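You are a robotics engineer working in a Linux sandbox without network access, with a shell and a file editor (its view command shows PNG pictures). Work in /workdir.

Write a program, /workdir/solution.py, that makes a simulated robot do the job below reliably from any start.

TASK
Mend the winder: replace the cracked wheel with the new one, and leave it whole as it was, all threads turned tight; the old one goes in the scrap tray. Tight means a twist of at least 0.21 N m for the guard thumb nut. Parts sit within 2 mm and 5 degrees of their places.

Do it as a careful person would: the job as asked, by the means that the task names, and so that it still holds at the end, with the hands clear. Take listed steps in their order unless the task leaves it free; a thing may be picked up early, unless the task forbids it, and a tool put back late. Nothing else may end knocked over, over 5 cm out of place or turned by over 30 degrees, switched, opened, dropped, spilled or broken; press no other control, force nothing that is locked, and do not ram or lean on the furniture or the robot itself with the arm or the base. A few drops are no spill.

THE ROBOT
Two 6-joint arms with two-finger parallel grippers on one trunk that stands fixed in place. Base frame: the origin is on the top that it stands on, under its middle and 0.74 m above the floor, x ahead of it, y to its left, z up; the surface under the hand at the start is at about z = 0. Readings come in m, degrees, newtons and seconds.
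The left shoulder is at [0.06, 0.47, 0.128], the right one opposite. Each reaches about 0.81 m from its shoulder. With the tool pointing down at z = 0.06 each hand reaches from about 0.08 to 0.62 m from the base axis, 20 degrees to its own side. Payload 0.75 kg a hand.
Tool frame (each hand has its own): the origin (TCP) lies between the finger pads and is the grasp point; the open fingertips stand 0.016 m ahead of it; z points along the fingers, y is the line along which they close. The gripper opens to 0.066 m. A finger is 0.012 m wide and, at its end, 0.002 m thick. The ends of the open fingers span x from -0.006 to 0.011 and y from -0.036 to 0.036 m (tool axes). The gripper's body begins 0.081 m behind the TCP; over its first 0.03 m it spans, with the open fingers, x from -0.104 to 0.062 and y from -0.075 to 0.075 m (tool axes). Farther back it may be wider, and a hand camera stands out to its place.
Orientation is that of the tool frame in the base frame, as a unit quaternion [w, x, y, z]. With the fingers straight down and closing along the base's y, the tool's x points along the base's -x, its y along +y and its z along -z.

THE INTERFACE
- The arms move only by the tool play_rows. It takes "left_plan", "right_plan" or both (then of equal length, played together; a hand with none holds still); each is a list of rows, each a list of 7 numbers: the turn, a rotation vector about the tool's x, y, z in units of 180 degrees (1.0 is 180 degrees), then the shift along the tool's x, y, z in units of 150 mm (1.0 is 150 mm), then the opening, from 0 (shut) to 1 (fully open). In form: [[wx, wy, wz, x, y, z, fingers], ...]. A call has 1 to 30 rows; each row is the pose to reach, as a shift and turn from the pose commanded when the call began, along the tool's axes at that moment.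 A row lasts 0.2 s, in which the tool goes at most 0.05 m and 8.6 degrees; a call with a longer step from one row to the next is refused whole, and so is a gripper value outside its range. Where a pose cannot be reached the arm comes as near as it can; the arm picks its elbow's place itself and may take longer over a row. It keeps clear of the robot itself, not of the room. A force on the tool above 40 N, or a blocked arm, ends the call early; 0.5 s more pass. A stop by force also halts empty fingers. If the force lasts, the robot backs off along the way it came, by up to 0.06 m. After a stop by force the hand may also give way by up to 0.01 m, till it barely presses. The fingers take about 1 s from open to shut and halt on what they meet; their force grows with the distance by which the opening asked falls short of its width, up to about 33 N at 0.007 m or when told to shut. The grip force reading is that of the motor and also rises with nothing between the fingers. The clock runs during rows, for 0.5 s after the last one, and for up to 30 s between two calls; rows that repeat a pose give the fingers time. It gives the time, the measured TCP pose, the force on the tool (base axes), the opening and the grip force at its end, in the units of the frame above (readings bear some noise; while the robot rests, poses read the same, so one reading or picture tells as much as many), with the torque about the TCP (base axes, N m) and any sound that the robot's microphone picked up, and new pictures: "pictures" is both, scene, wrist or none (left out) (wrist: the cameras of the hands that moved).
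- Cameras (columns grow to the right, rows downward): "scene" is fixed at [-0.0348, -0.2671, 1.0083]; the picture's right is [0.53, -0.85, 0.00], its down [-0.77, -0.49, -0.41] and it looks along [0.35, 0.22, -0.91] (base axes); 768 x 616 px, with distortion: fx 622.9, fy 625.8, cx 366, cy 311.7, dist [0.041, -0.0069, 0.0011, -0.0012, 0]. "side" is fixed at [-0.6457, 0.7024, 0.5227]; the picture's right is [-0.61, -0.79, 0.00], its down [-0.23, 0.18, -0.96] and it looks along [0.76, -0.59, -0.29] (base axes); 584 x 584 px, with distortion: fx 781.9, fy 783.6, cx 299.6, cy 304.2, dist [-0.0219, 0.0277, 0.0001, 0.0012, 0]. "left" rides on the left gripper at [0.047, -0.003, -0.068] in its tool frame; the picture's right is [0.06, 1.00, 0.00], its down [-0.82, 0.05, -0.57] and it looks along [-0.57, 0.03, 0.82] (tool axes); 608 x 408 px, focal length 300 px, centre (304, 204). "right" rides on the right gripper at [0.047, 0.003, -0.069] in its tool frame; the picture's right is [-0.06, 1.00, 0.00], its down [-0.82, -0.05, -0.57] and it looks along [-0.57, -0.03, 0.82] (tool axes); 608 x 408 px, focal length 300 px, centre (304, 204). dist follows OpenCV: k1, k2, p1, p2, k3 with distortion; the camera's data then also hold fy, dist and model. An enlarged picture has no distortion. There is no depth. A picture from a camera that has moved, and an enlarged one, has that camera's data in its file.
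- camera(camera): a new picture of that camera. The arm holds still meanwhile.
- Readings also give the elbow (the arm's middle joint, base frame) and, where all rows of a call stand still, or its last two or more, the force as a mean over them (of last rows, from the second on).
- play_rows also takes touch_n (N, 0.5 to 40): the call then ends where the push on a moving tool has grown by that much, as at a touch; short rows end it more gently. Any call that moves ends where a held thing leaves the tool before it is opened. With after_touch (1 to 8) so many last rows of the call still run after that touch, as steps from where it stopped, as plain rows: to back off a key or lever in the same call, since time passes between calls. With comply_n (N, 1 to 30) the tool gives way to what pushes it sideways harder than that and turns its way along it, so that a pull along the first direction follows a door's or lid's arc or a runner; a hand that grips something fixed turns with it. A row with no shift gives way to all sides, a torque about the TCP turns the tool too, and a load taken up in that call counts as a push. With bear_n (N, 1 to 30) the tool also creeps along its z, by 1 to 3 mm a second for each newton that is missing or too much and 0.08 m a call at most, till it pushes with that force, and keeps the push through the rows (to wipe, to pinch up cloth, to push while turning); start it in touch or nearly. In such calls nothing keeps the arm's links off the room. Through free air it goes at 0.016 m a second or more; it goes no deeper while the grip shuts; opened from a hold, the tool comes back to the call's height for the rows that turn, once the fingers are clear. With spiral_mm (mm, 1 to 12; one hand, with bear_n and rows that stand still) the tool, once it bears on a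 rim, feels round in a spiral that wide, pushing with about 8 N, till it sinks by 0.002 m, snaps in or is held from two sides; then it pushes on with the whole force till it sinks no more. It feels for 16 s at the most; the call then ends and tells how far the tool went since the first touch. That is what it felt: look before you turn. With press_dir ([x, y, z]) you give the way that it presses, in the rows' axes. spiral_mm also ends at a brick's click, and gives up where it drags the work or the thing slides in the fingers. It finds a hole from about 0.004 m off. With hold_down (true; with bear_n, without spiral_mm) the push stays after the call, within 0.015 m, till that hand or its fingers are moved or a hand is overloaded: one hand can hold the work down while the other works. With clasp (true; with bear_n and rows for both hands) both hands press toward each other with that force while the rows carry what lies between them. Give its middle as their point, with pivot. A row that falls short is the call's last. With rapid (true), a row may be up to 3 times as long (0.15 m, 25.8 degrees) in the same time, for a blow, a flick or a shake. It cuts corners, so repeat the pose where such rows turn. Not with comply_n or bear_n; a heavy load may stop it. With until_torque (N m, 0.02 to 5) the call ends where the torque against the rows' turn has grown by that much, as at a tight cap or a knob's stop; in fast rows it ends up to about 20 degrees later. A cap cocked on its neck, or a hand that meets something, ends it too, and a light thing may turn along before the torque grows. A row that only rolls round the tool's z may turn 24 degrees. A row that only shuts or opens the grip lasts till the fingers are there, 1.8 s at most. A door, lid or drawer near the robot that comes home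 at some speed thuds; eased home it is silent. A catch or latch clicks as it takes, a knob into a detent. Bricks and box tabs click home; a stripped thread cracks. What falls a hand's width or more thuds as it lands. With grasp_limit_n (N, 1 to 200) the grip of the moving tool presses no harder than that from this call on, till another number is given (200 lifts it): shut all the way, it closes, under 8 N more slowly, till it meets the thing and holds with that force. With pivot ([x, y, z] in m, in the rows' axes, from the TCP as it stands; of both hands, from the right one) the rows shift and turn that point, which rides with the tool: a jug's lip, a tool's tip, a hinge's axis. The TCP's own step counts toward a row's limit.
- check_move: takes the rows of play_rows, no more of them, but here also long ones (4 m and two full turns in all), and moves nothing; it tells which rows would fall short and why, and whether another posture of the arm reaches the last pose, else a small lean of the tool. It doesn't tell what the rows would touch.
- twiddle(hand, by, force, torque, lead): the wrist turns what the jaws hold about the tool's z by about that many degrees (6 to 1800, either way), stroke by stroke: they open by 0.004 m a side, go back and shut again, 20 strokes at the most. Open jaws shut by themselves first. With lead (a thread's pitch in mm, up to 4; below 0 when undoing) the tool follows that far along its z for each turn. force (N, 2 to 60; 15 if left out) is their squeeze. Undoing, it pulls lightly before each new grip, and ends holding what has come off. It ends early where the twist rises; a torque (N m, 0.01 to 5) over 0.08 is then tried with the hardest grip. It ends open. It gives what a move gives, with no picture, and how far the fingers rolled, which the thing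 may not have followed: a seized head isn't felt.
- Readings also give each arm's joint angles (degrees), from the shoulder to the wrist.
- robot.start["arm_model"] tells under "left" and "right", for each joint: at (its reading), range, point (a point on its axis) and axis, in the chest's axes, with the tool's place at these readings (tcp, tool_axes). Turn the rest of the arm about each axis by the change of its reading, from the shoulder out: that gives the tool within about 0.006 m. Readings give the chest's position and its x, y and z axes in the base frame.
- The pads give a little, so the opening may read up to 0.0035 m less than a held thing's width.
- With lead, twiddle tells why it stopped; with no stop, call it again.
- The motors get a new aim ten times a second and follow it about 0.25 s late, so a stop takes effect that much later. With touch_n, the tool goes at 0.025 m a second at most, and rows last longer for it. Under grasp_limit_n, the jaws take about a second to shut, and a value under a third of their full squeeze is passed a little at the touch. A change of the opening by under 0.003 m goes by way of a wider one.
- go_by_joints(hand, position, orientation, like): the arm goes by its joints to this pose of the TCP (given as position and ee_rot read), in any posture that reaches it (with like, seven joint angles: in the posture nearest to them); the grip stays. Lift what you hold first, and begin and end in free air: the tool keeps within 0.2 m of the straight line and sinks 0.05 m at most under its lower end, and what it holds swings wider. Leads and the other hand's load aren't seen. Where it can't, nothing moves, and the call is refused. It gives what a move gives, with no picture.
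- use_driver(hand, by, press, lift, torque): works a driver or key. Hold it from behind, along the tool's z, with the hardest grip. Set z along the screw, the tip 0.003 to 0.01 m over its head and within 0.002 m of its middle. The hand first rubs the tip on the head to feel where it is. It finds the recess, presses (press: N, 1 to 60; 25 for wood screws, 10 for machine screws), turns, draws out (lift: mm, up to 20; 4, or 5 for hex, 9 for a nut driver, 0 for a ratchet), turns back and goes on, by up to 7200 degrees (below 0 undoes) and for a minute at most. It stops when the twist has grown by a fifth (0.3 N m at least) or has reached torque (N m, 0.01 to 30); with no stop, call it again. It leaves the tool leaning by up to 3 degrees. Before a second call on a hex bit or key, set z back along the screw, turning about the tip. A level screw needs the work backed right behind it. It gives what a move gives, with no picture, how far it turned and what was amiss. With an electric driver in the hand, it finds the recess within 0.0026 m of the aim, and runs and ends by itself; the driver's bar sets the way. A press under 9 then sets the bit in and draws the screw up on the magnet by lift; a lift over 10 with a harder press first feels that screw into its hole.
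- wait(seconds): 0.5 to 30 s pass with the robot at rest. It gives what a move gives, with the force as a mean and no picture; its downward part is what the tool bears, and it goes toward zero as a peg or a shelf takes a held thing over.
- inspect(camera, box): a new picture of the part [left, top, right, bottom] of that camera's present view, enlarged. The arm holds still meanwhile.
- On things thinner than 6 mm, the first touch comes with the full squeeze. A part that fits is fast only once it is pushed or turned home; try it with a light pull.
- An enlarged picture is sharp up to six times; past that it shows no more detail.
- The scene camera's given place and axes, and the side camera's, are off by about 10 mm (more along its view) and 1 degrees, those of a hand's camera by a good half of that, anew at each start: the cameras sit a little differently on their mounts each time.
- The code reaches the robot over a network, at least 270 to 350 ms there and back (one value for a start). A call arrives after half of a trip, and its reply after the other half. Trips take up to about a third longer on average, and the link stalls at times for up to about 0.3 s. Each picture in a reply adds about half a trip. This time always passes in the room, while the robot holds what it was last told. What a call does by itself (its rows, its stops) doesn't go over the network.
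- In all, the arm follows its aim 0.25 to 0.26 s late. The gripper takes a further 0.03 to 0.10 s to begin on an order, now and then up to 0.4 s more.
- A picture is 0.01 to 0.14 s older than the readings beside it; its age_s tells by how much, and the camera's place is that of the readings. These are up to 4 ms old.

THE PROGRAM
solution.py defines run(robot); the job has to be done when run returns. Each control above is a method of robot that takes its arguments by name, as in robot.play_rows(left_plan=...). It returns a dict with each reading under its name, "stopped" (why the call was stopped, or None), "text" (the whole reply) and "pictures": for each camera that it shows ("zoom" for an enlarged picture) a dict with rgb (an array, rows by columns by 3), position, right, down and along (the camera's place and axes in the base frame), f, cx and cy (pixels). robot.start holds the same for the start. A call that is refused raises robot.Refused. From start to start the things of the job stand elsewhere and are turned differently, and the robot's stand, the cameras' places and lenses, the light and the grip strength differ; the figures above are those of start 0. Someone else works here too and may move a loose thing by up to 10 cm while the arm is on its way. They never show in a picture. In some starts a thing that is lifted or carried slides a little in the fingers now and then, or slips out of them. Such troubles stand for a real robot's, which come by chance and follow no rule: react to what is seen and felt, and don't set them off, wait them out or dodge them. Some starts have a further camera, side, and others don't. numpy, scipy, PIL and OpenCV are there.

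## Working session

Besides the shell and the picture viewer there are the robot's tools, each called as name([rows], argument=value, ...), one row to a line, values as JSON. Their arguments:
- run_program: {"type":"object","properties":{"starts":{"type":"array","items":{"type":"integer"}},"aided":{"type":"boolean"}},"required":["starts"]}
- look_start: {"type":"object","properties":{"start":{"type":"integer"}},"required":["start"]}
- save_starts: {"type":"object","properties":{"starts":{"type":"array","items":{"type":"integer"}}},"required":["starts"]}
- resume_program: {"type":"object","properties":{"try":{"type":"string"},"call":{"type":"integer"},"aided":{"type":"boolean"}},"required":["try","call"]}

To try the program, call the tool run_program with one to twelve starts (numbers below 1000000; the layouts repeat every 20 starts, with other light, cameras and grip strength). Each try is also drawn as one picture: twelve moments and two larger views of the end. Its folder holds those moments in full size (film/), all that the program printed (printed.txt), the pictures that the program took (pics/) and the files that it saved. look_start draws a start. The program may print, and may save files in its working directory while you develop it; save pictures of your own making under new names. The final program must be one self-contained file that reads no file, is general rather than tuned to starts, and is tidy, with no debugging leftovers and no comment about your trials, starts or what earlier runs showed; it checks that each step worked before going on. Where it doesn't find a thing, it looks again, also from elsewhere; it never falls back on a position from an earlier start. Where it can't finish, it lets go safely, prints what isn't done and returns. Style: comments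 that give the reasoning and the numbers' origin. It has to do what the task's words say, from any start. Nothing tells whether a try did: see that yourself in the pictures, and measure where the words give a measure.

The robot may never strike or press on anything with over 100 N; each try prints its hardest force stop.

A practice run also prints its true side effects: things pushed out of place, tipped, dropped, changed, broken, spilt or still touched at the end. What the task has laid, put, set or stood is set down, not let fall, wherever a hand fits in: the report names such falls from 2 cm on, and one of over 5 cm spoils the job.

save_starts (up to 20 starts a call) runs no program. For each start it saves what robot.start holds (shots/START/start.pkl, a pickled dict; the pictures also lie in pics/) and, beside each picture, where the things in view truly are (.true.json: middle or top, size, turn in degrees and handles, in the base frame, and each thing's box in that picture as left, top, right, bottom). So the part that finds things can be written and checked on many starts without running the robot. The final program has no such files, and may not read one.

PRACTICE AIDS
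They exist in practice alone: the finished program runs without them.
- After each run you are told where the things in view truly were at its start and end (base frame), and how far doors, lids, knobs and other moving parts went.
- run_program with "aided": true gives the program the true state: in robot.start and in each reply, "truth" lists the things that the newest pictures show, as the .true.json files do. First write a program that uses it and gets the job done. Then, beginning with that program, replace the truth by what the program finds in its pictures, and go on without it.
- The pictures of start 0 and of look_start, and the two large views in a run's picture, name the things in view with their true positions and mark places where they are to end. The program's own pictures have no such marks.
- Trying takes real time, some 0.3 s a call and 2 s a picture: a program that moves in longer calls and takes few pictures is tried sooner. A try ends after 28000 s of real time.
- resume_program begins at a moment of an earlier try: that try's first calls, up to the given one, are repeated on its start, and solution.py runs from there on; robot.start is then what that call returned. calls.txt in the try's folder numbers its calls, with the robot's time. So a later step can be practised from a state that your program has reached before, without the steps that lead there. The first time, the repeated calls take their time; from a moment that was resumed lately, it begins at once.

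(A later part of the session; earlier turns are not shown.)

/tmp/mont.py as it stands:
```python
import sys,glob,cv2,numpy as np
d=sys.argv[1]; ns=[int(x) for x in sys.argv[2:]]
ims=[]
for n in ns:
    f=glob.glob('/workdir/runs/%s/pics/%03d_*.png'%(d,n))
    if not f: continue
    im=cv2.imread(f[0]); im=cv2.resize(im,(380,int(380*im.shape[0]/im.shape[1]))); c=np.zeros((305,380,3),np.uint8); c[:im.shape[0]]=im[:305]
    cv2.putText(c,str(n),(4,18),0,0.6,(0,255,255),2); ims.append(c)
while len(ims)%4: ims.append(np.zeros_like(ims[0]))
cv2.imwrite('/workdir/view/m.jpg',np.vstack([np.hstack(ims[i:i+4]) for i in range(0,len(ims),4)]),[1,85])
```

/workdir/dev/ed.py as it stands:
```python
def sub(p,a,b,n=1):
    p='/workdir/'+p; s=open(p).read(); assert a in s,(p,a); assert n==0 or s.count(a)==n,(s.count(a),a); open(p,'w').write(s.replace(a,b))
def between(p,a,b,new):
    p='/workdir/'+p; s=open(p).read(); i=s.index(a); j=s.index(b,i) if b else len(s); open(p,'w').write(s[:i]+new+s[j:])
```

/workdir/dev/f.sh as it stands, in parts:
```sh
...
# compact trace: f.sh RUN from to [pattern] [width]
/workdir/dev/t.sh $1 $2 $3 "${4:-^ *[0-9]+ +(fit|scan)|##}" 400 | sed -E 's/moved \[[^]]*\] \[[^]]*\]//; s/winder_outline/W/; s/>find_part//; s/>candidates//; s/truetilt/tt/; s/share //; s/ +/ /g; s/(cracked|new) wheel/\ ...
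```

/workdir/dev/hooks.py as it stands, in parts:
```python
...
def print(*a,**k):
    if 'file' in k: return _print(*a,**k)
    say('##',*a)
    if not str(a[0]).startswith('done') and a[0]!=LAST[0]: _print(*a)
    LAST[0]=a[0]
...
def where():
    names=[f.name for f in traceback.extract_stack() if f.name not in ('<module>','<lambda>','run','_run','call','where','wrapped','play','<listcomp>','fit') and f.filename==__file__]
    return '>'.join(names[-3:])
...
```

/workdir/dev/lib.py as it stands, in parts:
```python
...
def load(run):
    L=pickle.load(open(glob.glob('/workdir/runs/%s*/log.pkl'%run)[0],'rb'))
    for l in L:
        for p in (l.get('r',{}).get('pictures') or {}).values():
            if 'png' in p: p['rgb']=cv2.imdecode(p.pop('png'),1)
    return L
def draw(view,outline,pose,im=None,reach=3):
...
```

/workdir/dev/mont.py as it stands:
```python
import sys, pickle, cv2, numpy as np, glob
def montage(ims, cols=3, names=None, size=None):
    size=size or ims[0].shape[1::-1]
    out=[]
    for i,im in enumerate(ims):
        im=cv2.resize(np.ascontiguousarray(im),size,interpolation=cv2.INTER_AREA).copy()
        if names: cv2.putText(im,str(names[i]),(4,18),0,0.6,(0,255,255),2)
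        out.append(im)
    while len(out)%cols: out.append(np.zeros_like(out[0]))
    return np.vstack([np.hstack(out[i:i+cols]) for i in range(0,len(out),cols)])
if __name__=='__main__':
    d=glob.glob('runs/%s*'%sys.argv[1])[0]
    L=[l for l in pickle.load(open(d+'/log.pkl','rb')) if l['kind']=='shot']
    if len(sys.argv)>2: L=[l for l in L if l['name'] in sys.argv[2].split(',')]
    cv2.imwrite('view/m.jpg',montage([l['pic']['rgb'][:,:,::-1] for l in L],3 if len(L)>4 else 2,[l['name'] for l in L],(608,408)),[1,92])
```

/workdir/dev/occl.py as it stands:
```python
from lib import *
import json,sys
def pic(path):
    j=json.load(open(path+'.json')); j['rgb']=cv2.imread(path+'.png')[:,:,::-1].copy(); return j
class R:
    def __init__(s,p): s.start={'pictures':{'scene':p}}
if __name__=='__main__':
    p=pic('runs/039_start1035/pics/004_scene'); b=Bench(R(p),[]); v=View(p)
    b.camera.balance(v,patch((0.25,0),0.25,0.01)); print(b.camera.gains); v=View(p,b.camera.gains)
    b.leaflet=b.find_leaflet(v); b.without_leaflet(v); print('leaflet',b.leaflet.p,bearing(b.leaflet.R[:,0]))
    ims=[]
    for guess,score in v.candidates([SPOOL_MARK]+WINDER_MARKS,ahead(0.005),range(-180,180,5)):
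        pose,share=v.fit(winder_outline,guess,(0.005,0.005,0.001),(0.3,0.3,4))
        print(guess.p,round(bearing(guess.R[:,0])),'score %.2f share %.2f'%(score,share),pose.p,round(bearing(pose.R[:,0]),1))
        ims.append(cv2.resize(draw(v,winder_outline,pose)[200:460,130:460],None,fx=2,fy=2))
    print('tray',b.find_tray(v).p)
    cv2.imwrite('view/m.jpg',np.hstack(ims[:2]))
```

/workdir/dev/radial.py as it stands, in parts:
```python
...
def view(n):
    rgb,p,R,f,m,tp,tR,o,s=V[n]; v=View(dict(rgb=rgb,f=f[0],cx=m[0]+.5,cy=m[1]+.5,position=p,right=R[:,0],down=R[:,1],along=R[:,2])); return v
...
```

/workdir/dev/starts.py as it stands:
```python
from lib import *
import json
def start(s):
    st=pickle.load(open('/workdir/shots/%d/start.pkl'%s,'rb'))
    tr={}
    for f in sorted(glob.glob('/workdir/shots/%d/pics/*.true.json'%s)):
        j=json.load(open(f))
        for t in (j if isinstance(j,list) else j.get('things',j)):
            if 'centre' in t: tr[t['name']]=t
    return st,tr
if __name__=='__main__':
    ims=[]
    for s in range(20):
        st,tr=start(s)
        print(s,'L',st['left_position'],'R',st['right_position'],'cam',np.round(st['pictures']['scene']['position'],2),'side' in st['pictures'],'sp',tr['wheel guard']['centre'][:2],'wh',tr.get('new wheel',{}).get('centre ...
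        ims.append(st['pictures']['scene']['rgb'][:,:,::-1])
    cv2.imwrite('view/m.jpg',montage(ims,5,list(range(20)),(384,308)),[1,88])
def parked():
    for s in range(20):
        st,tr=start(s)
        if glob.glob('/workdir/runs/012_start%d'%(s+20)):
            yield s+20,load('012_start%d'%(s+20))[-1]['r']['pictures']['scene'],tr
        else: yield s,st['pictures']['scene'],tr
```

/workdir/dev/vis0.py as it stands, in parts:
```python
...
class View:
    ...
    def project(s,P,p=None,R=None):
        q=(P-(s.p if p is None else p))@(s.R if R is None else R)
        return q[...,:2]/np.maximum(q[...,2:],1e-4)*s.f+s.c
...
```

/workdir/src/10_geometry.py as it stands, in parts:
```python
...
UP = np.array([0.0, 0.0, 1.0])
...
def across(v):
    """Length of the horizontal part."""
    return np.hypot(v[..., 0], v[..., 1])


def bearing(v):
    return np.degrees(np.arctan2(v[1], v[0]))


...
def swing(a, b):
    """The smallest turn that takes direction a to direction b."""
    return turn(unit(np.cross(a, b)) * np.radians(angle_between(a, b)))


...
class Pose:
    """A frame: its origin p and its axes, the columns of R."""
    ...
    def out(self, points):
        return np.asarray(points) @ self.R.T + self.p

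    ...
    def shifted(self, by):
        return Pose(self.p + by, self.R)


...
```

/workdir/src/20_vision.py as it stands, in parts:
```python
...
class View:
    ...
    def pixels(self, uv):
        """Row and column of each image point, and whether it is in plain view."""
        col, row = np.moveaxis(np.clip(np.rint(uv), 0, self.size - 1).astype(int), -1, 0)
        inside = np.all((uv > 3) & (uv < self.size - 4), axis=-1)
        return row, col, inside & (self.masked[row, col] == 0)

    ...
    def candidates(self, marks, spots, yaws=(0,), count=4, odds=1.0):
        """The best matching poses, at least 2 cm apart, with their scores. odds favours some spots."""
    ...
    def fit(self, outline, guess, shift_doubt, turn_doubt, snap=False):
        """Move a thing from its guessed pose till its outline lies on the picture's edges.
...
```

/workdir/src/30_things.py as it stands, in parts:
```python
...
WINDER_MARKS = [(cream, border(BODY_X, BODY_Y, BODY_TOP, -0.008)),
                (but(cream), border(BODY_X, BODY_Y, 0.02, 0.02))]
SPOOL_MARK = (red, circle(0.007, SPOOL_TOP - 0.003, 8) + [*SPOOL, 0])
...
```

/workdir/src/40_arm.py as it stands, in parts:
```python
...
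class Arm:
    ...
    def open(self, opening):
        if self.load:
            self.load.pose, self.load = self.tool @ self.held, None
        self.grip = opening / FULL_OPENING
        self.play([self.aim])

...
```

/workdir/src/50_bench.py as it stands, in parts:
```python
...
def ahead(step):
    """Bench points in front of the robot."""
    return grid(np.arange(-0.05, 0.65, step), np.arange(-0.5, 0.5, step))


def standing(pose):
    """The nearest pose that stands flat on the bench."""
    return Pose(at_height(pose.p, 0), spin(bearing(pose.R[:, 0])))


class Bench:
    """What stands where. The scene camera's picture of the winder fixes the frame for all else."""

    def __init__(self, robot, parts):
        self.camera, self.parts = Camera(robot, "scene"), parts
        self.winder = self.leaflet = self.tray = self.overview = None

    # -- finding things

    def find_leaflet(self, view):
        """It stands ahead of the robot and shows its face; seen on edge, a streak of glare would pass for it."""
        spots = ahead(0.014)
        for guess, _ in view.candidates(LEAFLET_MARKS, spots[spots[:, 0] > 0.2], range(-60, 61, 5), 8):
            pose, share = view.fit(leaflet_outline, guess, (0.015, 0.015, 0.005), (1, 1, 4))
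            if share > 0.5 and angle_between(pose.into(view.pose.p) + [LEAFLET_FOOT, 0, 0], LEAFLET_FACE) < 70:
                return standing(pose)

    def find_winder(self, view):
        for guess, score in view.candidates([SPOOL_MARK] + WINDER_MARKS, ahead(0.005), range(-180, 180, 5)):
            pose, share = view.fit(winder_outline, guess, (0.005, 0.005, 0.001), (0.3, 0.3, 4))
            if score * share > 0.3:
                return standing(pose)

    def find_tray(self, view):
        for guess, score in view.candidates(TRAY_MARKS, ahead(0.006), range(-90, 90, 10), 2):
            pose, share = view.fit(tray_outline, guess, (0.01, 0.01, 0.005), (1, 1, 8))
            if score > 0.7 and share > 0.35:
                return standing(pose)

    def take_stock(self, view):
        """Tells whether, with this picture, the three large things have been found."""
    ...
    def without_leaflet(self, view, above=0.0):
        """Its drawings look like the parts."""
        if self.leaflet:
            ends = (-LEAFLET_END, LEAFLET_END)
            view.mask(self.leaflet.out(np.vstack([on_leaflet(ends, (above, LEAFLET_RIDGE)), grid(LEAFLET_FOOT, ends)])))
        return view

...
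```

run_program(starts=[1035,2000,2001,2004,2005,2012,2014,2017], aided=true)

```text
start 1035: the program crashed; ended at 76 s after 29 calls; force stops 0; side effects: none; picture: runs/041_start1035/film.png
truly, at the start (base frame, m): new wheel middle [0.15, 0.278, 0.007], turned -144.0 degrees; wheel guard middle [0.145, 0.08, 0.059], turned -90.0 degrees; guard thumb nut middle [0.145, 0.08, 0.079], turned -90.0 degrees; scrap tray top [0.125, -0.16, 0.004], turned -90.0 degrees; flask cup middle [0.465, -0.46, 0.232], turned -90.0 degrees; vacuum flask middle [0.465, -0.46, 0.127], turned -90.0 degrees; leaflet middle [0.373, 0.154, 0.133], turned -85.0 degrees
truly, at the end (base frame, m): new wheel middle [0.15, 0.278, 0.007], turned -144.0 degrees; wheel guard middle [0.145, 0.08, 0.059], turned -90.0 degrees; guard thumb nut middle [0.145, 0.08, 0.079], turned -90.0 degrees; scrap tray top [0.125, -0.16, 0.004], turned -90.0 degrees; flask cup middle [0.465, -0.46, 0.232], turned -90.0 degrees; vacuum flask middle [0.465, -0.46, 0.127], turned -90.0 degrees; calculator middle [0.415, 0.62, 0.01], turned -100.0 degrees; leaflet middle [0.373, 0.154, 0.133], turned -85.0 degrees; scrap tray middle [0.125, -0.16, 0.013], turned -90.0 degrees
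13
measurement only

start 2000: the program crashed; ended at 79 s after 29 calls; force stops 0; side effects: none; picture: runs/041_start2000/film.png
truly, at the start (base frame, m): new wheel middle [0.298, 0.292, 0.007], turned 17.0 degrees; wheel guard middle [0.295, 0.08, 0.059], turned -90.0 degrees; guard thumb nut middle [0.295, 0.08, 0.079], turned -90.0 degrees; scrap tray top [0.275, -0.16, 0.004], turned -90.0 degrees; scrap tray middle [0.275, -0.16, 0.013], turned -90.0 degrees; leaflet middle [0.547, 0.097, 0.133], turned -87.0 degrees
truly, at the end (base frame, m): new wheel middle [0.298, 0.292, 0.007], turned 17.0 degrees; wheel guard middle [0.295, 0.08, 0.059], turned -90.0 degrees; guard thumb nut middle [0.295, 0.08, 0.079], turned -90.0 degrees; scrap tray top [0.275, -0.16, 0.004], turned -90.0 degrees; flask cup middle [0.615, -0.46, 0.232], turned -90.0 degrees; vacuum flask middle [0.615, -0.46, 0.127], turned -90.0 degrees; scrap tray middle [0.275, -0.16, 0.013], turned -90.0 degrees
13
measurement only

start 2001: the program crashed; ended at 81 s after 29 calls; force stops 0; side effects: none; picture: runs/041_start2001/film.png
truly, at the start (base frame, m): new wheel middle [0.414, 0.244, 0.007], turned 178.0 degrees; wheel guard middle [0.295, -0.02, 0.059], turned -90.0 degrees; guard thumb nut middle [0.295, -0.02, 0.079], turned -90.0 degrees; scrap tray top [0.275, -0.26, 0.004], turned -90.0 degrees; leaflet middle [0.473, -0.075, 0.133], turned -84.0 degrees; scrap tray middle [0.275, -0.26, 0.013], turned -90.0 degrees
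truly, at the end (base frame, m): new wheel middle [0.414, 0.244, 0.007], turned 178.0 degrees; wheel guard middle [0.295, -0.02, 0.059], turned -90.0 degrees; guard thumb nut middle [0.295, -0.02, 0.079], turned -90.0 degrees; scrap tray top [0.275, -0.26, 0.004], turned -90.0 degrees; scrap tray middle [0.275, -0.26, 0.013], turned -90.0 degrees; flask cup middle [0.615, -0.56, 0.232], turned -90.0 degrees; vacuum flask middle [0.615, -0.56, 0.127], turned -90.0 degrees; calculator middle [0.565, 0.52, 0.01], turned -100.0 degrees
13
measurement only

start 2004: the program crashed; ended at 78 s after 29 calls; force stops 0; side effects: none; picture: runs/041_start2004/film.png
truly, at the start (base frame, m): new wheel middle [0.169, 0.259, 0.007], turned -157.0 degrees; wheel guard middle [0.145, -0.02, 0.059], turned -90.0 degrees; guard thumb nut middle [0.145, -0.02, 0.079], turned -90.0 degrees; scrap tray top [0.125, -0.26, 0.004], turned -90.0 degrees; leaflet middle [0.369, 0.083, 0.133], turned -78.0 degrees; scrap tray middle [0.125, -0.26, 0.013], turned -90.0 degrees; flask cup middle [0.465, -0.56, 0.232], turned -90.0 degrees
truly, at the end (base frame, m): new wheel middle [0.169, 0.259, 0.007], turned -157.0 degrees; wheel guard middle [0.145, -0.02, 0.059], turned -90.0 degrees; guard thumb nut middle [0.145, -0.02, 0.079], turned -90.0 degrees; scrap tray top [0.125, -0.26, 0.004], turned -90.0 degrees; flask cup middle [0.465, -0.56, 0.232], turned -90.0 degrees; vacuum flask middle [0.465, -0.56, 0.127], turned -90.0 degrees; calculator middle [0.415, 0.52, 0.01], turned -100.0 degrees; scrap tray middle [0.125, -0.26, 0.013], turned -90.0 degrees; leaflet middle [0.369, 0.083, 0.133], turned -78.0 degrees
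13
measurement only

start 2005: the program crashed; ended at 79 s after 29 calls; force stops 0; side effects: none; picture: runs/041_start2005/film.png
truly, at the start (base frame, m): new wheel middle [0.158, 0.1, 0.007], turned 173.0 degrees; wheel guard middle [0.295, 0.03, 0.059], turned -90.0 degrees; guard thumb nut middle [0.295, 0.03, 0.079], turned -90.0 degrees; scrap tray top [0.275, -0.21, 0.004], turned -90.0 degrees; leaflet middle [0.513, -0.011, 0.133], turned -76.0 degrees; scrap tray middle [0.275, -0.21, 0.013], turned -90.0 degrees
truly, at the end (base frame, m): new wheel middle [0.158, 0.1, 0.007], turned 173.0 degrees; wheel guard middle [0.295, 0.03, 0.059], turned -90.0 degrees; guard thumb nut middle [0.295, 0.03, 0.079], turned -90.0 degrees; scrap tray top [0.275, -0.21, 0.004], turned -90.0 degrees; flask cup middle [0.615, -0.51, 0.232], turned -90.0 degrees; scrap tray middle [0.275, -0.21, 0.013], turned -90.0 degrees; vacuum flask middle [0.615, -0.51, 0.127], turned -90.0 degrees
13
measurement only

start 2012: the program crashed; ended at 79 s after 29 calls; force stops 0; side effects: none; picture: runs/041_start2012/film.png
truly, at the start (base frame, m): new wheel middle [0.371, 0.009, 0.007], turned -52.0 degrees; wheel guard middle [0.295, 0.08, 0.059], turned -90.0 degrees; guard thumb nut middle [0.295, 0.08, 0.079], turned -90.0 degrees; scrap tray top [0.275, -0.16, 0.004], turned -90.0 degrees; scrap tray middle [0.275, -0.16, 0.013], turned -90.0 degrees; leaflet middle [0.543, 0.099, 0.133], turned -81.0 degrees
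truly, at the end (base frame, m): new wheel middle [0.371, 0.009, 0.007], turned -52.0 degrees; wheel guard middle [0.295, 0.08, 0.059], turned -90.0 degrees; guard thumb nut middle [0.295, 0.08, 0.079], turned -90.0 degrees; scrap tray top [0.275, -0.16, 0.004], turned -90.0 degrees; flask cup middle [0.615, -0.46, 0.232], turned -90.0 degrees; vacuum flask middle [0.615, -0.46, 0.127], turned -90.0 degrees; scrap tray middle [0.275, -0.16, 0.013], turned -90.0 degrees
13
measurement only

start 2014: the program crashed; ended at 78 s after 29 calls; force stops 0; side effects: none; picture: runs/041_start2014/film.png
truly, at the start (base frame, m): new wheel middle [0.125, 0.104, 0.007], turned -17.0 degrees; wheel guard middle [0.245, -0.07, 0.059], turned -90.0 degrees; guard thumb nut middle [0.245, -0.07, 0.079], turned -90.0 degrees; scrap tray top [0.225, -0.31, 0.004], turned -90.0 degrees; calculator middle [0.515, 0.47, 0.01], turned -100.0 degrees; scrap tray middle [0.225, -0.31, 0.013], turned -90.0 degrees; leaflet middle [0.484, 0.017, 0.133], turned -86.0 degrees; flask cup middle [0.565, -0.61, 0.232], turned -90.0 degrees; ball of twine middle [0.565, 0.81, 0.035], turned -90.0 degrees
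truly, at the end (base frame, m): new wheel middle [0.125, 0.104, 0.007], turned -17.0 degrees; wheel guard middle [0.245, -0.07, 0.059], turned -90.0 degrees; guard thumb nut middle [0.245, -0.07, 0.079], turned -90.0 degrees; scrap tray top [0.225, -0.31, 0.004], turned -90.0 degrees; scrap tray middle [0.225, -0.31, 0.013], turned -90.0 degrees; flask cup middle [0.565, -0.61, 0.232], turned -90.0 degrees; vacuum flask middle [0.565, -0.61, 0.127], turned -90.0 degrees; calculator middle [0.515, 0.47, 0.01], turned -100.0 degrees
13
measurement only

start 2017: the program crashed; ended at 80 s after 29 calls; force stops 0; side effects: none; picture: runs/041_start2017/film.png
truly, at the start (base frame, m): new wheel middle [0.289, 0.222, 0.007], turned -102.0 degrees; wheel guard middle [0.195, -0.02, 0.059], turned -90.0 degrees; guard thumb nut middle [0.195, -0.02, 0.079], turned -90.0 degrees; scrap tray top [0.175, -0.26, 0.004], turned -90.0 degrees; leaflet middle [0.371, -0.069, 0.133], turned -85.0 degrees; scrap tray middle [0.175, -0.26, 0.013], turned -90.0 degrees
truly, at the end (base frame, m): new wheel middle [0.289, 0.222, 0.007], turned -102.0 degrees; wheel guard middle [0.195, -0.02, 0.059], turned -90.0 degrees; guard thumb nut middle [0.195, -0.02, 0.079], turned -90.0 degrees; scrap tray top [0.175, -0.26, 0.004], turned -90.0 degrees; flask cup middle [0.515, -0.56, 0.232], turned -90.0 degrees; vacuum flask middle [0.515, -0.56, 0.127], turned -90.0 degrees; scrap tray middle [0.175, -0.26, 0.013], turned -90.0 degrees
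13
measurement only
```

```bash
cd /workdir && cp keep/final_c.py solution.py; ls runs | tail -8
```

```text
041_start1035
041_start2000
041_start2001
041_start2004
041_start2005
041_start2012
041_start2014
041_start2017
```

```bash
cd /workdir && cat > dev/occl3.py <<'EOF'
from lib import *
from occl import R
import sys
from multiprocessing import Pool
def views(d):
    D=pickle.load(open(d+'/looks.pkl','rb')); tr={t['name']:t for t in D['truth'] if 'centre' in t}; out=[]
    for w in D['views']:
        p=dict(rgb=cv2.imdecode(w['png'],1),f=w['focal'][0],fy=w['focal'][1],cx=w['middle'][0]+.5,cy=w['middle'][1]+.5,position=w['cam'][0],right=w['cam'][1][:,0],down=w['cam'][1][:,1],along=w['cam'][1][:,2])
        v=View(p); v.masked=cv2.imdecode(w['mask'],0); v.pic=p; v.tool=w['tool']; out.append(v)
    return out,tr
def one(d):
    V,tr=views(d); b=Bench(R(V[0].pic),[]); b.leaflet=b.find_leaflet(V[0]); true=np.array(tr['wheel guard']['centre']); L=[]; ims=[]
    for k,v in enumerate(V):
        b.without_leaflet(v); row=[]; im=None
        for guess,score in v.candidates([SPOOL_MARK]+WINDER_MARKS,ahead(0.005),range(-180,180,5)):
            p1,s1=v.fit(winder_outline,guess,(0.005,0.005,0.001),(0.3,0.3,4))
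            p2,s2=v.fit(winder_outline,guess,0.01,4)
            seen=v.pixels(v.project(p1.out(WINDER_MARKS[0][1])))[2].mean()
            T=swing(p2.R[:,2],UP); lv=Pose(v.pose.p+T@(p2.p-v.pose.p),T@p2.R)
            if not row or score*max(s1,s2)*seen>0.2: row.append('sc %.2f seen %.2f firm %.2f e%.0f y%.0f free %.2f e%.0f lev e%.0f y%.0f'%(score,seen,s1,across(p1.p-true)*1e3,bearing(p1.R[:,0]),s2,across(p2.p-true)*1e3,across(lv.p-true)*1e3,bearing(lv.R[:,0])))
            if im is None: im=draw(v,winder_outline,p2)
        ims.append(im if im is not None else v.rgb[:,:,::-1].astype(np.uint8))
        if row: L.append('  %d %s'%(k,' | '.join(row[:2])))
    cv2.imwrite('view/look_%s.jpg'%d[-4:],montage(ims[1:],4,list(range(1,13)),(380,255)),[1,85])
    return d+'\n'+'\n'.join(L)
if __name__=='__main__':
    with Pool(2) as P:
        for t in P.imap(one,sorted(glob.glob('runs/041_*'))): print(t,flush=True)
EOF
time python3 dev/occl3.py
```

```text
runs/041_start1035
  0 sc 0.60 seen 0.58 firm 0.53 e134 y94 free 0.58 e127 lev e189 y94
  1 sc 0.88 seen 0.77 firm 0.70 e28 y2 free 0.90 e29 lev e10 y1 | sc 0.65 seen 0.65 firm 0.46 e46 y14 free 0.52 e45 lev e31 y12
  3 sc 1.00 seen 0.50 firm 0.84 e26 y1 free 0.97 e29 lev e13 y1 | sc 0.66 seen 0.54 firm 0.83 e28 y2 free 0.98 e32 lev e8 y2
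  4 sc 0.50 seen 0.58 firm 0.21 e113 y1 free 0.22 e108 lev e109 y1
  5 sc 0.83 seen 0.46 firm 0.64 e15 y4 free 0.77 e15 lev e12 y2 | sc 0.65 seen 0.42 firm 0.55 e18 y-10 free 0.79 e14 lev e12 y1
  6 sc 0.83 seen 1.00 firm 0.72 e29 y1 free 0.74 e29 lev e19 y2
  10 sc 0.41 seen 0.62 firm 0.19 e94 y-26 free 0.21 e95 lev e114 y-25
  11 sc 0.89 seen 0.77 firm 0.66 e19 y0 free 0.69 e20 lev e12 y-1
runs/041_start2000
  0 sc 0.92 seen 1.00 firm 0.75 e12 y1 free 0.75 e11 lev e12 y1 | sc 0.59 seen 1.00 firm 0.75 e12 y1 free 0.73 e13 lev e5 y1
  1 sc 0.90 seen 0.69 firm 0.87 e15 y-1 free 0.90 e15 lev e4 y0 | sc 0.53 seen 0.77 firm 0.36 e23 y14 free 0.90 e14 lev e5 y0
  3 sc 0.83 seen 0.88 firm 0.41 e37 y-1 free 0.96 e22 lev e1 y-0
  4 sc 0.49 seen 0.73 firm 0.06 e71 y85 free 0.22 e78 lev e108 y90
  5 sc 0.71 seen 0.88 firm 0.71 e12 y-0 free 0.80 e17 lev e7 y-0 | sc 0.55 seen 0.88 firm 0.71 e12 y-0 free 0.77 e16 lev e7 y-0
  6 sc 0.41 seen 0.31 firm 0.52 e83 y90 free 0.31 e86 lev e104 y84
  8 sc 0.62 seen 0.46 firm 0.17 e84 y99 free 0.15 e84 lev e86 y100
  10 sc 0.80 seen 1.00 firm 0.76 e5 y0 free 0.80 e8 lev e53 y-2 | sc 0.77 seen 1.00 firm 0.75 e6 y0 free 0.74 e11 lev e8 y0
  11 sc 0.61 seen 0.31 firm 0.39 e80 y90 free 0.49 e78 lev e125 y90
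runs/041_start2001
  0 sc 0.91 seen 1.00 firm 0.80 e16 y-0 free 0.84 e14 lev e32 y-0
  1 sc 0.65 seen 0.38 firm 0.59 e162 y110 free 0.60 e163 lev e154 y109 | sc 0.62 seen 0.38 firm 0.86 e3 y-1 free 0.88 e8 lev e5 y-1
  3 sc 0.64 seen 0.88 firm 0.94 e4 y-1 free 0.94 e5 lev e3 y-1
  4 sc 0.67 seen 1.00 firm 0.87 e4 y-1 free 0.89 e5 lev e4 y-1
  5 sc 0.56 seen 0.46 firm 0.90 e4 y-1 free 0.88 e4 lev e5 y-1
  6 sc 0.52 seen 0.38 firm 0.10 e108 y165 free 0.15 e108 lev e121 y163
  7 sc 0.41 seen 0.27 firm 0.17 e72 y-118 free 0.47 e73 lev e78 y-119
  8 sc 0.60 seen 1.00 firm 0.29 e42 y-8 free 0.60 e30 lev e30 y-4 | sc 0.56 seen 0.77 firm 0.37 e70 y175 free 0.67 e74 lev e83 y176
  10 sc 0.75 seen 1.00 firm 0.59 e7 y-4 free 0.91 e6 lev e12 y-3
  11 sc 0.83 seen 0.58 firm 0.64 e18 y-3 free 0.89 e16 lev e15 y-3
  12 sc 0.70 seen 0.38 firm 0.10 e78 y77 free 0.34 e80 lev e84 y87
runs/041_start2004
  0 sc 0.95 seen 1.00 firm 0.84 e9 y-0 free 0.84 e9 lev e11 y-0 | sc 0.51 seen 1.00 firm 0.36 e15 y11 free 0.84 e9 lev e10 y-0
  1 sc 0.90 seen 0.46 firm 0.71 e35 y3 free 1.00 e39 lev e19 y2 | sc 0.69 seen 0.35 firm 0.49 e55 y15 free 0.98 e43 lev e13 y4
  4 sc 0.83 seen 0.58 firm 0.63 e31 y4 free 0.93 e36 lev e10 y3
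  6 sc 0.86 seen 0.85 firm 0.76 e38 y2 free 0.86 e41 lev e21 y4 | sc 0.49 seen 0.85 firm 0.74 e37 y2 free 0.86 e40 lev e20 y3
  7 sc 0.75 seen 0.65 firm 0.24 e50 y-3 free 0.29 e50 lev e67 y-1
  8 sc 0.54 seen 0.35 firm 0.44 e151 y34 free 0.45 e152 lev e152 y35
  10 sc 0.92 seen 0.62 firm 0.56 e26 y5 free 0.58 e27 lev e16 y5 | sc 0.55 seen 0.65 firm 0.38 e16 y14 free 0.59 e26 lev e14 y7
  11 sc 0.71 seen 0.85 firm 0.41 e38 y1 free 0.63 e32 lev e56 y6 | sc 0.52 seen 0.81 firm 0.30 e48 y-6 free 0.61 e36 lev e42 y5
runs/041_start2005
  0 sc 0.94 seen 1.00 firm 0.84 e36 y1 free 0.85 e37 lev e21 y1 | sc 0.59 seen 1.00 firm 0.84 e36 y1 free 0.85 e37 lev e20 y1
  1 sc 0.74 seen 0.69 firm 0.67 e31 y1 free 0.71 e36 lev e17 y1
  3 sc 0.88 seen 1.00 firm 0.55 e17 y1 free 0.95 e19 lev e14 y1 | sc 0.81 seen 0.96 firm 0.82 e17 y1 free 0.95 e19 lev e14 y1
  4 sc 0.96 seen 0.92 firm 0.77 e28 y1 free 0.86 e29 lev e13 y1
  5 sc 0.94 seen 0.69 firm 0.86 e15 y1 free 0.85 e15 lev e7 y1 | sc 0.62 seen 0.81 firm 0.36 e91 y-179 free 0.51 e72 lev e141 y178
  6 sc 0.55 seen 0.35 firm 0.21 e87 y166 free 0.21 e80 lev e99 y164
  8 sc 0.77 seen 0.62 firm 0.28 e48 y-1 free 0.30 e52 lev e26 y-0 | sc 0.62 seen 0.81 firm 0.40 e58 y5 free 0.60 e46 lev e31 y4
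  10 sc 0.88 seen 1.00 firm 0.79 e13 y5 free 0.88 e12 lev e4 y5 | sc 0.71 seen 0.50 firm 0.72 e234 y138 free 0.79 e235 lev e234 y137
  11 sc 0.94 seen 0.62 firm 0.77 e20 y5 free 0.80 e21 lev e11 y5
runs/041_start2012
  0 sc 0.93 seen 1.00 firm 0.76 e9 y-1 free 0.83 e8 lev e4 y-0
  1 sc 0.87 seen 0.69 firm 0.71 e23 y-0 free 0.82 e18 lev e9 y-1 | sc 0.61 seen 0.77 firm 0.25 e35 y14 free 0.83 e17 lev e9 y-0
  2 sc 0.42 seen 0.35 firm 0.06 e470 y-6 free 0.14 e468 lev e470 y-5
  3 sc 0.81 seen 0.96 firm 0.50 e19 y1 free 0.94 e18 lev e9 y-0
  4 sc 0.94 seen 0.77 firm 0.54 e25 y-0 free 0.76 e23 lev e13 y-0
  5 sc 0.89 seen 0.81 firm 0.79 e16 y0 free 0.80 e18 lev e7 y-1 | sc 0.46 seen 0.81 firm 0.77 e16 y0 free 0.81 e17 lev e7 y-0
  6 sc 0.55 seen 0.31 firm 0.40 e94 y89 free 0.41 e95 lev e85 y89
  8 sc 0.76 seen 0.38 firm 0.19 e65 y97 free 0.19 e64 lev e63 y95
  10 sc 0.92 seen 0.85 firm 0.65 e28 y2 free 0.81 e31 lev e45 y2 | sc 0.81 seen 0.88 firm 0.55 e25 y3 free 0.88 e29 lev e14 y3
  11 sc 0.64 seen 0.62 firm 0.47 e11 y3 free 0.79 e14 lev e3 y3 | sc 0.53 seen 0.62 firm 0.39 e27 y-3 free 0.80 e17 lev e9 y3
runs/041_start2014
  0 sc 0.94 seen 1.00 firm 0.66 e22 y-1 free 0.74 e22 lev e22 y0 | sc 0.61 seen 1.00 firm 0.51 e26 y-4 free 0.74 e24 lev e29 y0
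  3 sc 0.92 seen 0.50 firm 0.78 e6 y-2 free 0.93 e8 lev e8 y-0 | sc 0.84 seen 0.42 firm 0.80 e11 y7 free 0.90 e13 lev e14 y6
  4 sc 0.92 seen 0.81 firm 0.66 e14 y1 free 0.96 e21 lev e1 y1 | sc 0.61 seen 0.81 firm 0.44 e10 y3 free 0.96 e21 lev e1 y1
  6 sc 1.00 seen 1.00 firm 0.83 e8 y1 free 0.95 e14 lev e7 y1
  8 sc 0.83 seen 1.00 firm 0.57 e24 y0 free 0.79 e16 lev e5 y0 | sc 0.65 seen 1.00 firm 0.23 e48 y-4 free 0.54 e42 lev e35 y0
  10 sc 0.91 seen 0.69 firm 0.69 e10 y0 free 0.93 e10 lev e6 y-0 | sc 0.51 seen 0.69 firm 0.69 e10 y0 free 0.93 e10 lev e5 y-0
  11 sc 0.88 seen 1.00 firm 0.59 e14 y1 free 0.81 e13 lev e6 y-0
  12 sc 0.54 seen 0.31 firm 0.32 e116 y180 free 0.36 e120 lev e115 y180
runs/041_start2017
  0 sc 0.87 seen 1.00 firm 0.66 e20 y-1 free 0.63 e25 lev e178 y-4 | sc 0.68 seen 1.00 firm 0.67 e20 y-0 free 0.68 e18 lev e13 y-0
  1 sc 0.85 seen 0.46 firm 0.39 e20 y-4 free 0.96 e19 lev e29 y-2 | sc 0.82 seen 0.38 firm 0.20 e8 y9 free 0.96 e20 lev e16 y-1
  3 sc 0.54 seen 0.27 firm 0.18 e22 y-14 free 0.24 e21 lev e24 y-14
  4 sc 0.87 seen 0.65 firm 0.73 e19 y-3 free 0.91 e17 lev e10 y-2 | sc 0.79 seen 0.58 firm 0.48 e86 y-2 free 0.51 e87 lev e85 y-1
  5 sc 0.34 seen 0.27 firm 0.39 e80 y-47 free 0.36 e80 lev e58 y-44
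  6 sc 0.68 seen 0.96 firm 0.58 e12 y-3 free 0.76 e12 lev e3 y-1
  8 sc 0.53 seen 0.31 firm 0.45 e164 y85 free 0.46 e166 lev e158 y84
  10 sc 0.68 seen 0.73 firm 0.33 e10 y-10 free 0.38 e14 lev e15 y-10
  11 sc 0.55 seen 1.00 firm 0.39 e15 y-10 free 0.53 e25 lev e9 y-5 | sc 0.50 seen 0.92 firm 0.39 e79 y-60 free 0.43 e82 lev e61 y-60
  12 sc 0.49 seen 0.38 firm 0.31 e530 y-126 free 0.52 e525 lev e507 y-132
real	5m6.072s
user	6m7.019s
sys	0m3.136s
```

View /workdir/view/look_1035.jpg

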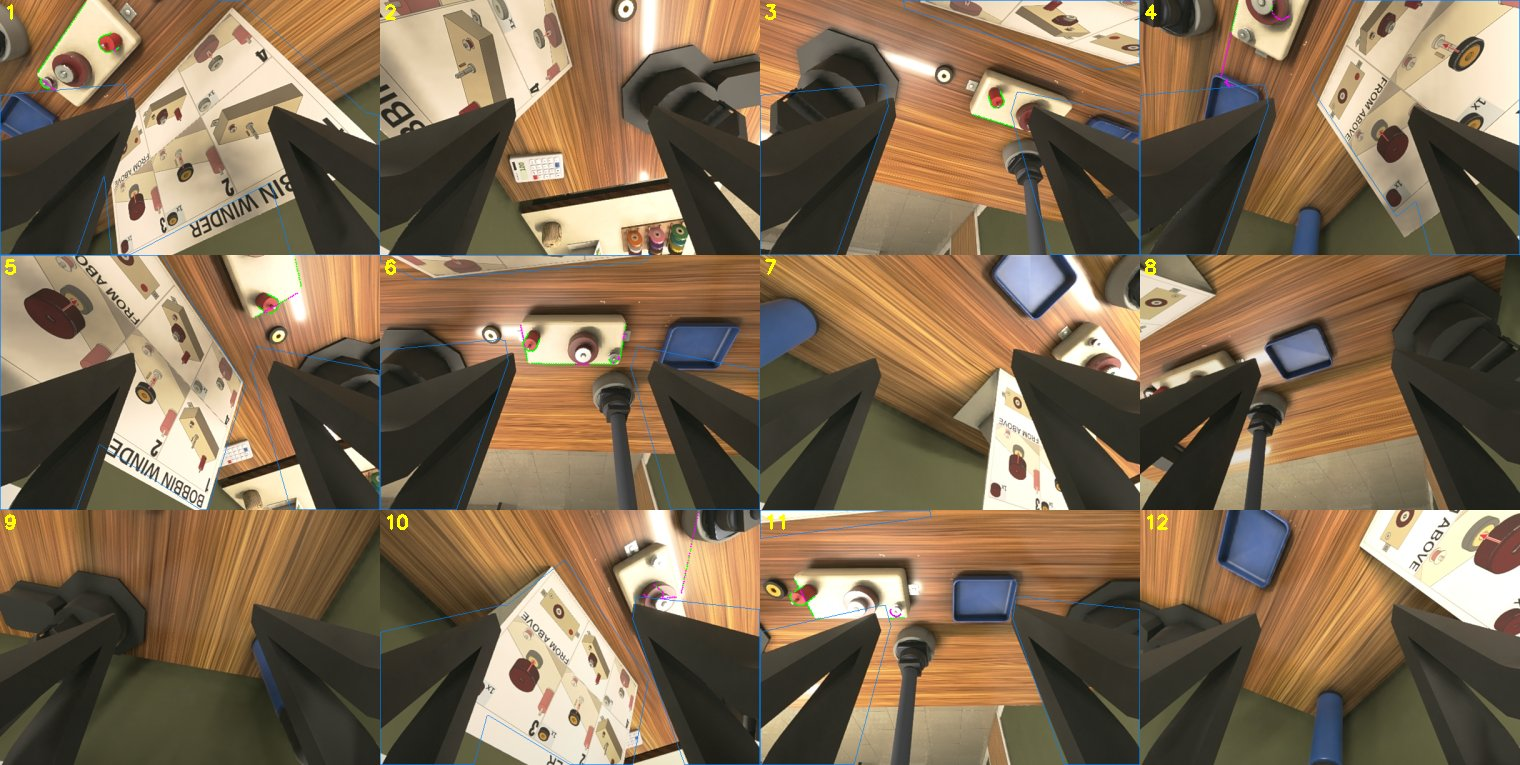

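```bash
cd /workdir && cat > /tmp/e91.py <<'EOF'
import sys; sys.path.insert(0,'/workdir/dev')
from ed import *
B='src/50_bench.py'
between(B,'    def find_winder(self, view):','    def find_tray(','''    def find_winder(self, view):
        """The spool fits at any turn, so what is hidden counts against a pose: a wrong one then gives 0.25 at most."""
        for guess, score in view.candidates([SPOOL_MARK] + WINDER_MARKS, ahead(0.005), range(-180, 180, 5)):
            pose, share = view.fit(winder_outline, guess, (0.005, 0.005, 0.001), (0.3, 0.3, 4))
            shown = view.pixels(view.project(pose.out(WINDER_MARKS[0][1])))[2].mean()
            if score * share * shown > 0.38:
                eye = view.pose.p
                if np.linalg.norm(pose.p - eye) < 0.6:  # this near, its slant shows how the camera's tilt is misread
                    pose = view.fit(winder_outline, pose, 0.01, 4)[0]
                    pose = Pose(eye, swing(pose.R[:, 2], UP)) @ pose.shifted(-eye)
                return standing(pose)

''')
sub(B,'''"""What stands where. The scene camera's picture of the winder fixes the frame for all else."""''','''"""What stands where. The first good picture of the winder fixes the frame for all else."""''')
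EOF
python3 /tmp/e91.py; cat > dev/occl4.py <<'EOF'
from occl3 import *
def one(d):
    V,tr=views(d); b=Bench(R(V[0].pic),[]); leaf=b.find_leaflet(V[0]); L=[]
    W=np.array(tr['wheel guard']['centre']); T=np.array(tr['scrap tray']['centre']); F=np.array(tr['leaflet']['centre']); fy=tr['leaflet']['yaw']+90
    for k,v in enumerate(V):
        row=[]; l=b.find_leaflet(v)
        if l: row.append('leaf e%.0f y%.0f'%(across(l.p-F)*1e3,bearing(l.R[:,0])-fy))
        b.leaflet=leaf; b.without_leaflet(v); w=b.find_winder(v); t=b.find_tray(v)
        if w: row.append('W e%.0f y%.0f'%(across(w.p-W)*1e3,bearing(w.R[:,0])))
        if t: row.append('tray e%.0f y%.0f'%(across(t.p-T)*1e3,bearing(t.R[:,0])))
        if row: L.append('%d: %s'%(k,', '.join(row)))
    return d[-4:]+'  '+' | '.join(L)
if __name__=='__main__':
    with Pool(2) as P:
        for t in P.imap(one,sorted(glob.glob('runs/041_*'))): print(t,flush=True)
EOF
(OMP_NUM_THREADS=1 OPENBLAS_NUM_THREADS=1 python3 dev/occl4.py > /tmp/occl4.txt 2>&1 &)
```

```text
(no output)
```

save_starts(starts=[2024,2027,2028,2035,2036,2038,2044,2047,2048,2055,2056,2058,2064,2067,2068,2075,2076,2078,2022,2026])

```text
shots/2024: start.pkl, pics/000_scene.true.json, pics/000_right.true.json, pics/000_left.true.json, pics/000_side.true.json
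shots/2027: start.pkl, pics/000_scene.true.json, pics/000_right.true.json, pics/000_left.true.json, pics/000_side.true.json
shots/2028: start.pkl, pics/000_scene.true.json, pics/000_right.true.json, pics/000_left.true.json, pics/000_side.true.json
shots/2035: start.pkl, pics/000_scene.true.json, pics/000_right.true.json, pics/000_left.true.json, pics/000_side.true.json
shots/2036: start.pkl, pics/000_scene.true.json, pics/000_right.true.json, pics/000_left.true.json, pics/000_side.true.json
shots/2038: start.pkl, pics/000_scene.true.json, pics/000_right.true.json, pics/000_left.true.json, pics/000_side.true.json
shots/2044: start.pkl, pics/000_scene.true.json, pics/000_right.true.json, pics/000_left.true.json, pics/000_side.true.json
shots/2047: start.pkl, pics/000_scene.true.json, pics/000_right.true.json, pics/000_left.true.json, pics/000_side.true.json
shots/2048: start.pkl, pics/000_scene.true.json, pics/000_right.true.json, pics/000_left.true.json, pics/000_side.true.json
shots/2055: start.pkl, pics/000_scene.true.json, pics/000_right.true.json, pics/000_left.true.json, pics/000_side.true.json
shots/2056: start.pkl, pics/000_scene.true.json, pics/000_right.true.json, pics/000_left.true.json, pics/000_side.true.json
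shots/2058: start.pkl, pics/000_scene.true.json, pics/000_right.true.json, pics/000_left.true.json, pics/000_side.true.json
shots/2064: start.pkl, pics/000_scene.true.json, pics/000_right.true.json, pics/000_left.true.json, pics/000_side.true.json
shots/2067: start.pkl, pics/000_scene.true.json, pics/000_right.true.json, pics/000_left.true.json, pics/000_side.true.json
shots/2068: start.pkl, pics/000_scene.true.json, pics/000_right.true.json, pics/000_left.true.json, pics/000_side.true.json
shots/2075: start.pkl, pics/000_scene.true.json, pics/000_right.true.json, pics/000_left.true.json, pics/000_side.true.json
shots/2076: start.pkl, pics/000_scene.true.json, pics/000_right.true.json, pics/000_left.true.json, pics/000_side.true.json
shots/2078: start.pkl, pics/000_scene.true.json, pics/000_right.true.json, pics/000_left.true.json, pics/000_side.true.json
shots/2022: start.pkl, pics/000_scene.true.json, pics/000_right.true.json, pics/000_left.true.json, pics/000_side.true.json
shots/2026: start.pkl, pics/000_scene.true.json, pics/000_right.true.json, pics/000_left.true.json, pics/000_side.true.json
```

save_starts(starts=[2084,2087,2088,2095,2096,2098,2104,2107,2108,2115,2116,2118,2124,2127,2128,2135,2136,2138,2033,2037])

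```text
shots/2084: start.pkl, pics/000_scene.true.json, pics/000_right.true.json, pics/000_left.true.json, pics/000_side.true.json
shots/2087: start.pkl, pics/000_scene.true.json, pics/000_right.true.json, pics/000_left.true.json, pics/000_side.true.json
shots/2088: start.pkl, pics/000_scene.true.json, pics/000_right.true.json, pics/000_left.true.json, pics/000_side.true.json
shots/2095: start.pkl, pics/000_scene.true.json, pics/000_right.true.json, pics/000_left.true.json, pics/000_side.true.json
shots/2096: start.pkl, pics/000_scene.true.json, pics/000_right.true.json, pics/000_left.true.json, pics/000_side.true.json
shots/2098: start.pkl, pics/000_scene.true.json, pics/000_right.true.json, pics/000_left.true.json, pics/000_side.true.json
shots/2104: start.pkl, pics/000_scene.true.json, pics/000_right.true.json, pics/000_left.true.json, pics/000_side.true.json
shots/2107: start.pkl, pics/000_scene.true.json, pics/000_right.true.json, pics/000_left.true.json, pics/000_side.true.json
shots/2108: start.pkl, pics/000_scene.true.json, pics/000_right.true.json, pics/000_left.true.json, pics/000_side.true.json
shots/2115: start.pkl, pics/000_scene.true.json, pics/000_right.true.json, pics/000_left.true.json, pics/000_side.true.json
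shots/2116: start.pkl, pics/000_scene.true.json, pics/000_right.true.json, pics/000_left.true.json, pics/000_side.true.json
shots/2118: start.pkl, pics/000_scene.true.json, pics/000_right.true.json, pics/000_left.true.json, pics/000_side.true.json
shots/2124: start.pkl, pics/000_scene.true.json, pics/000_right.true.json, pics/000_left.true.json, pics/000_side.true.json
shots/2127: start.pkl, pics/000_scene.true.json, pics/000_right.true.json, pics/000_left.true.json, pics/000_side.true.json
shots/2128: start.pkl, pics/000_scene.true.json, pics/000_right.true.json, pics/000_left.true.json, pics/000_side.true.json
shots/2135: start.pkl, pics/000_scene.true.json, pics/000_right.true.json, pics/000_left.true.json, pics/000_side.true.json
shots/2136: start.pkl, pics/000_scene.true.json, pics/000_right.true.json, pics/000_left.true.json, pics/000_side.true.json
shots/2138: start.pkl, pics/000_scene.true.json, pics/000_right.true.json, pics/000_left.true.json, pics/000_side.true.json
shots/2033: start.pkl, pics/000_scene.true.json, pics/000_right.true.json, pics/000_left.true.json, pics/000_side.true.json
shots/2037: start.pkl, pics/000_scene.true.json, pics/000_right.true.json, pics/000_left.true.json, pics/000_side.true.json
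```

save_starts(starts=[2140,2141,2142,2143,2144,2145,2146,2147,2148,2149,2150,2151,2152,2153,2154,2155,2156,2157,2158,2159])

```text
shots/2140: start.pkl, pics/000_scene.true.json, pics/000_right.true.json, pics/000_left.true.json, pics/000_side.true.json
shots/2141: start.pkl, pics/000_scene.true.json, pics/000_right.true.json, pics/000_left.true.json, pics/000_side.true.json
shots/2142: start.pkl, pics/000_scene.true.json, pics/000_right.true.json, pics/000_left.true.json, pics/000_side.true.json
shots/2143: start.pkl, pics/000_scene.true.json, pics/000_right.true.json, pics/000_left.true.json, pics/000_side.true.json
shots/2144: start.pkl, pics/000_scene.true.json, pics/000_right.true.json, pics/000_left.true.json, pics/000_side.true.json
shots/2145: start.pkl, pics/000_scene.true.json, pics/000_right.true.json, pics/000_left.true.json, pics/000_side.true.json
shots/2146: start.pkl, pics/000_scene.true.json, pics/000_right.true.json, pics/000_left.true.json, pics/000_side.true.json
shots/2147: start.pkl, pics/000_scene.true.json, pics/000_right.true.json, pics/000_left.true.json, pics/000_side.true.json
shots/2148: start.pkl, pics/000_scene.true.json, pics/000_right.true.json, pics/000_left.true.json, pics/000_side.true.json
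shots/2149: start.pkl, pics/000_scene.true.json, pics/000_right.true.json, pics/000_left.true.json, pics/000_side.true.json
shots/2150: start.pkl, pics/000_scene.true.json, pics/000_right.true.json, pics/000_left.true.json, pics/000_side.true.json
shots/2151: start.pkl, pics/000_scene.true.json, pics/000_right.true.json, pics/000_left.true.json, pics/000_side.true.json
shots/2152: start.pkl, pics/000_scene.true.json, pics/000_right.true.json, pics/000_left.true.json, pics/000_side.true.json
shots/2153: start.pkl, pics/000_scene.true.json, pics/000_right.true.json, pics/000_left.true.json, pics/000_side.true.json
shots/2154: start.pkl, pics/000_scene.true.json, pics/000_right.true.json, pics/000_left.true.json, pics/000_side.true.json
shots/2155: start.pkl, pics/000_scene.true.json, pics/000_right.true.json, pics/000_left.true.json, pics/000_side.true.json
shots/2156: start.pkl, pics/000_scene.true.json, pics/000_right.true.json, pics/000_left.true.json, pics/000_side.true.json
shots/2157: start.pkl, pics/000_scene.true.json, pics/000_right.true.json, pics/000_left.true.json, pics/000_side.true.json
shots/2158: start.pkl, pics/000_scene.true.json, pics/000_right.true.json, pics/000_left.true.json, pics/000_side.true.json
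shots/2159: start.pkl, pics/000_scene.true.json, pics/000_right.true.json, pics/000_left.true.json, pics/000_side.true.json
```

```bash
cd /workdir && cat /tmp/occl4.txt; cat > dev/occl5.py <<'EOF'
from starts import *
import os,sys
ss=[s for s in sorted(int(d) for d in os.listdir('shots')) if s>=int(sys.argv[1])]
ims=[start(s)[0]['pictures']['scene']['rgb'][:,:,::-1] for s in ss]
cv2.imwrite('view/m.jpg',montage(ims,10,ss,(192,154)),[1,88])
EOF
python3 dev/occl5.py 2020
```

```text
multiprocessing.pool.RemoteTraceback: 
"""
Traceback (most recent call last):
  File "/workdir/dev/occl4.py", line 4, in one
    W=np.array(tr['wheel guard']['centre']); T=np.array(tr['scrap tray']['centre']); F=np.array(tr['leaflet']['centre']); fy=tr['leaflet']['yaw']+90
                                                        ~~^^^^^^^^^^^^^^
KeyError: 'scrap tray'
"""

The above exception was the direct cause of the following exception:

Traceback (most recent call last):
  File "/workdir/dev/occl4.py", line 15, in <module>
    for t in P.imap(one,sorted(glob.glob('runs/041_*'))): print(t,flush=True)
             ~~~~~~^^^^^^^^^^^^^^^^^^^^^^^^^^^^^^^^^^^^^
KeyError: 'scrap tray'
```

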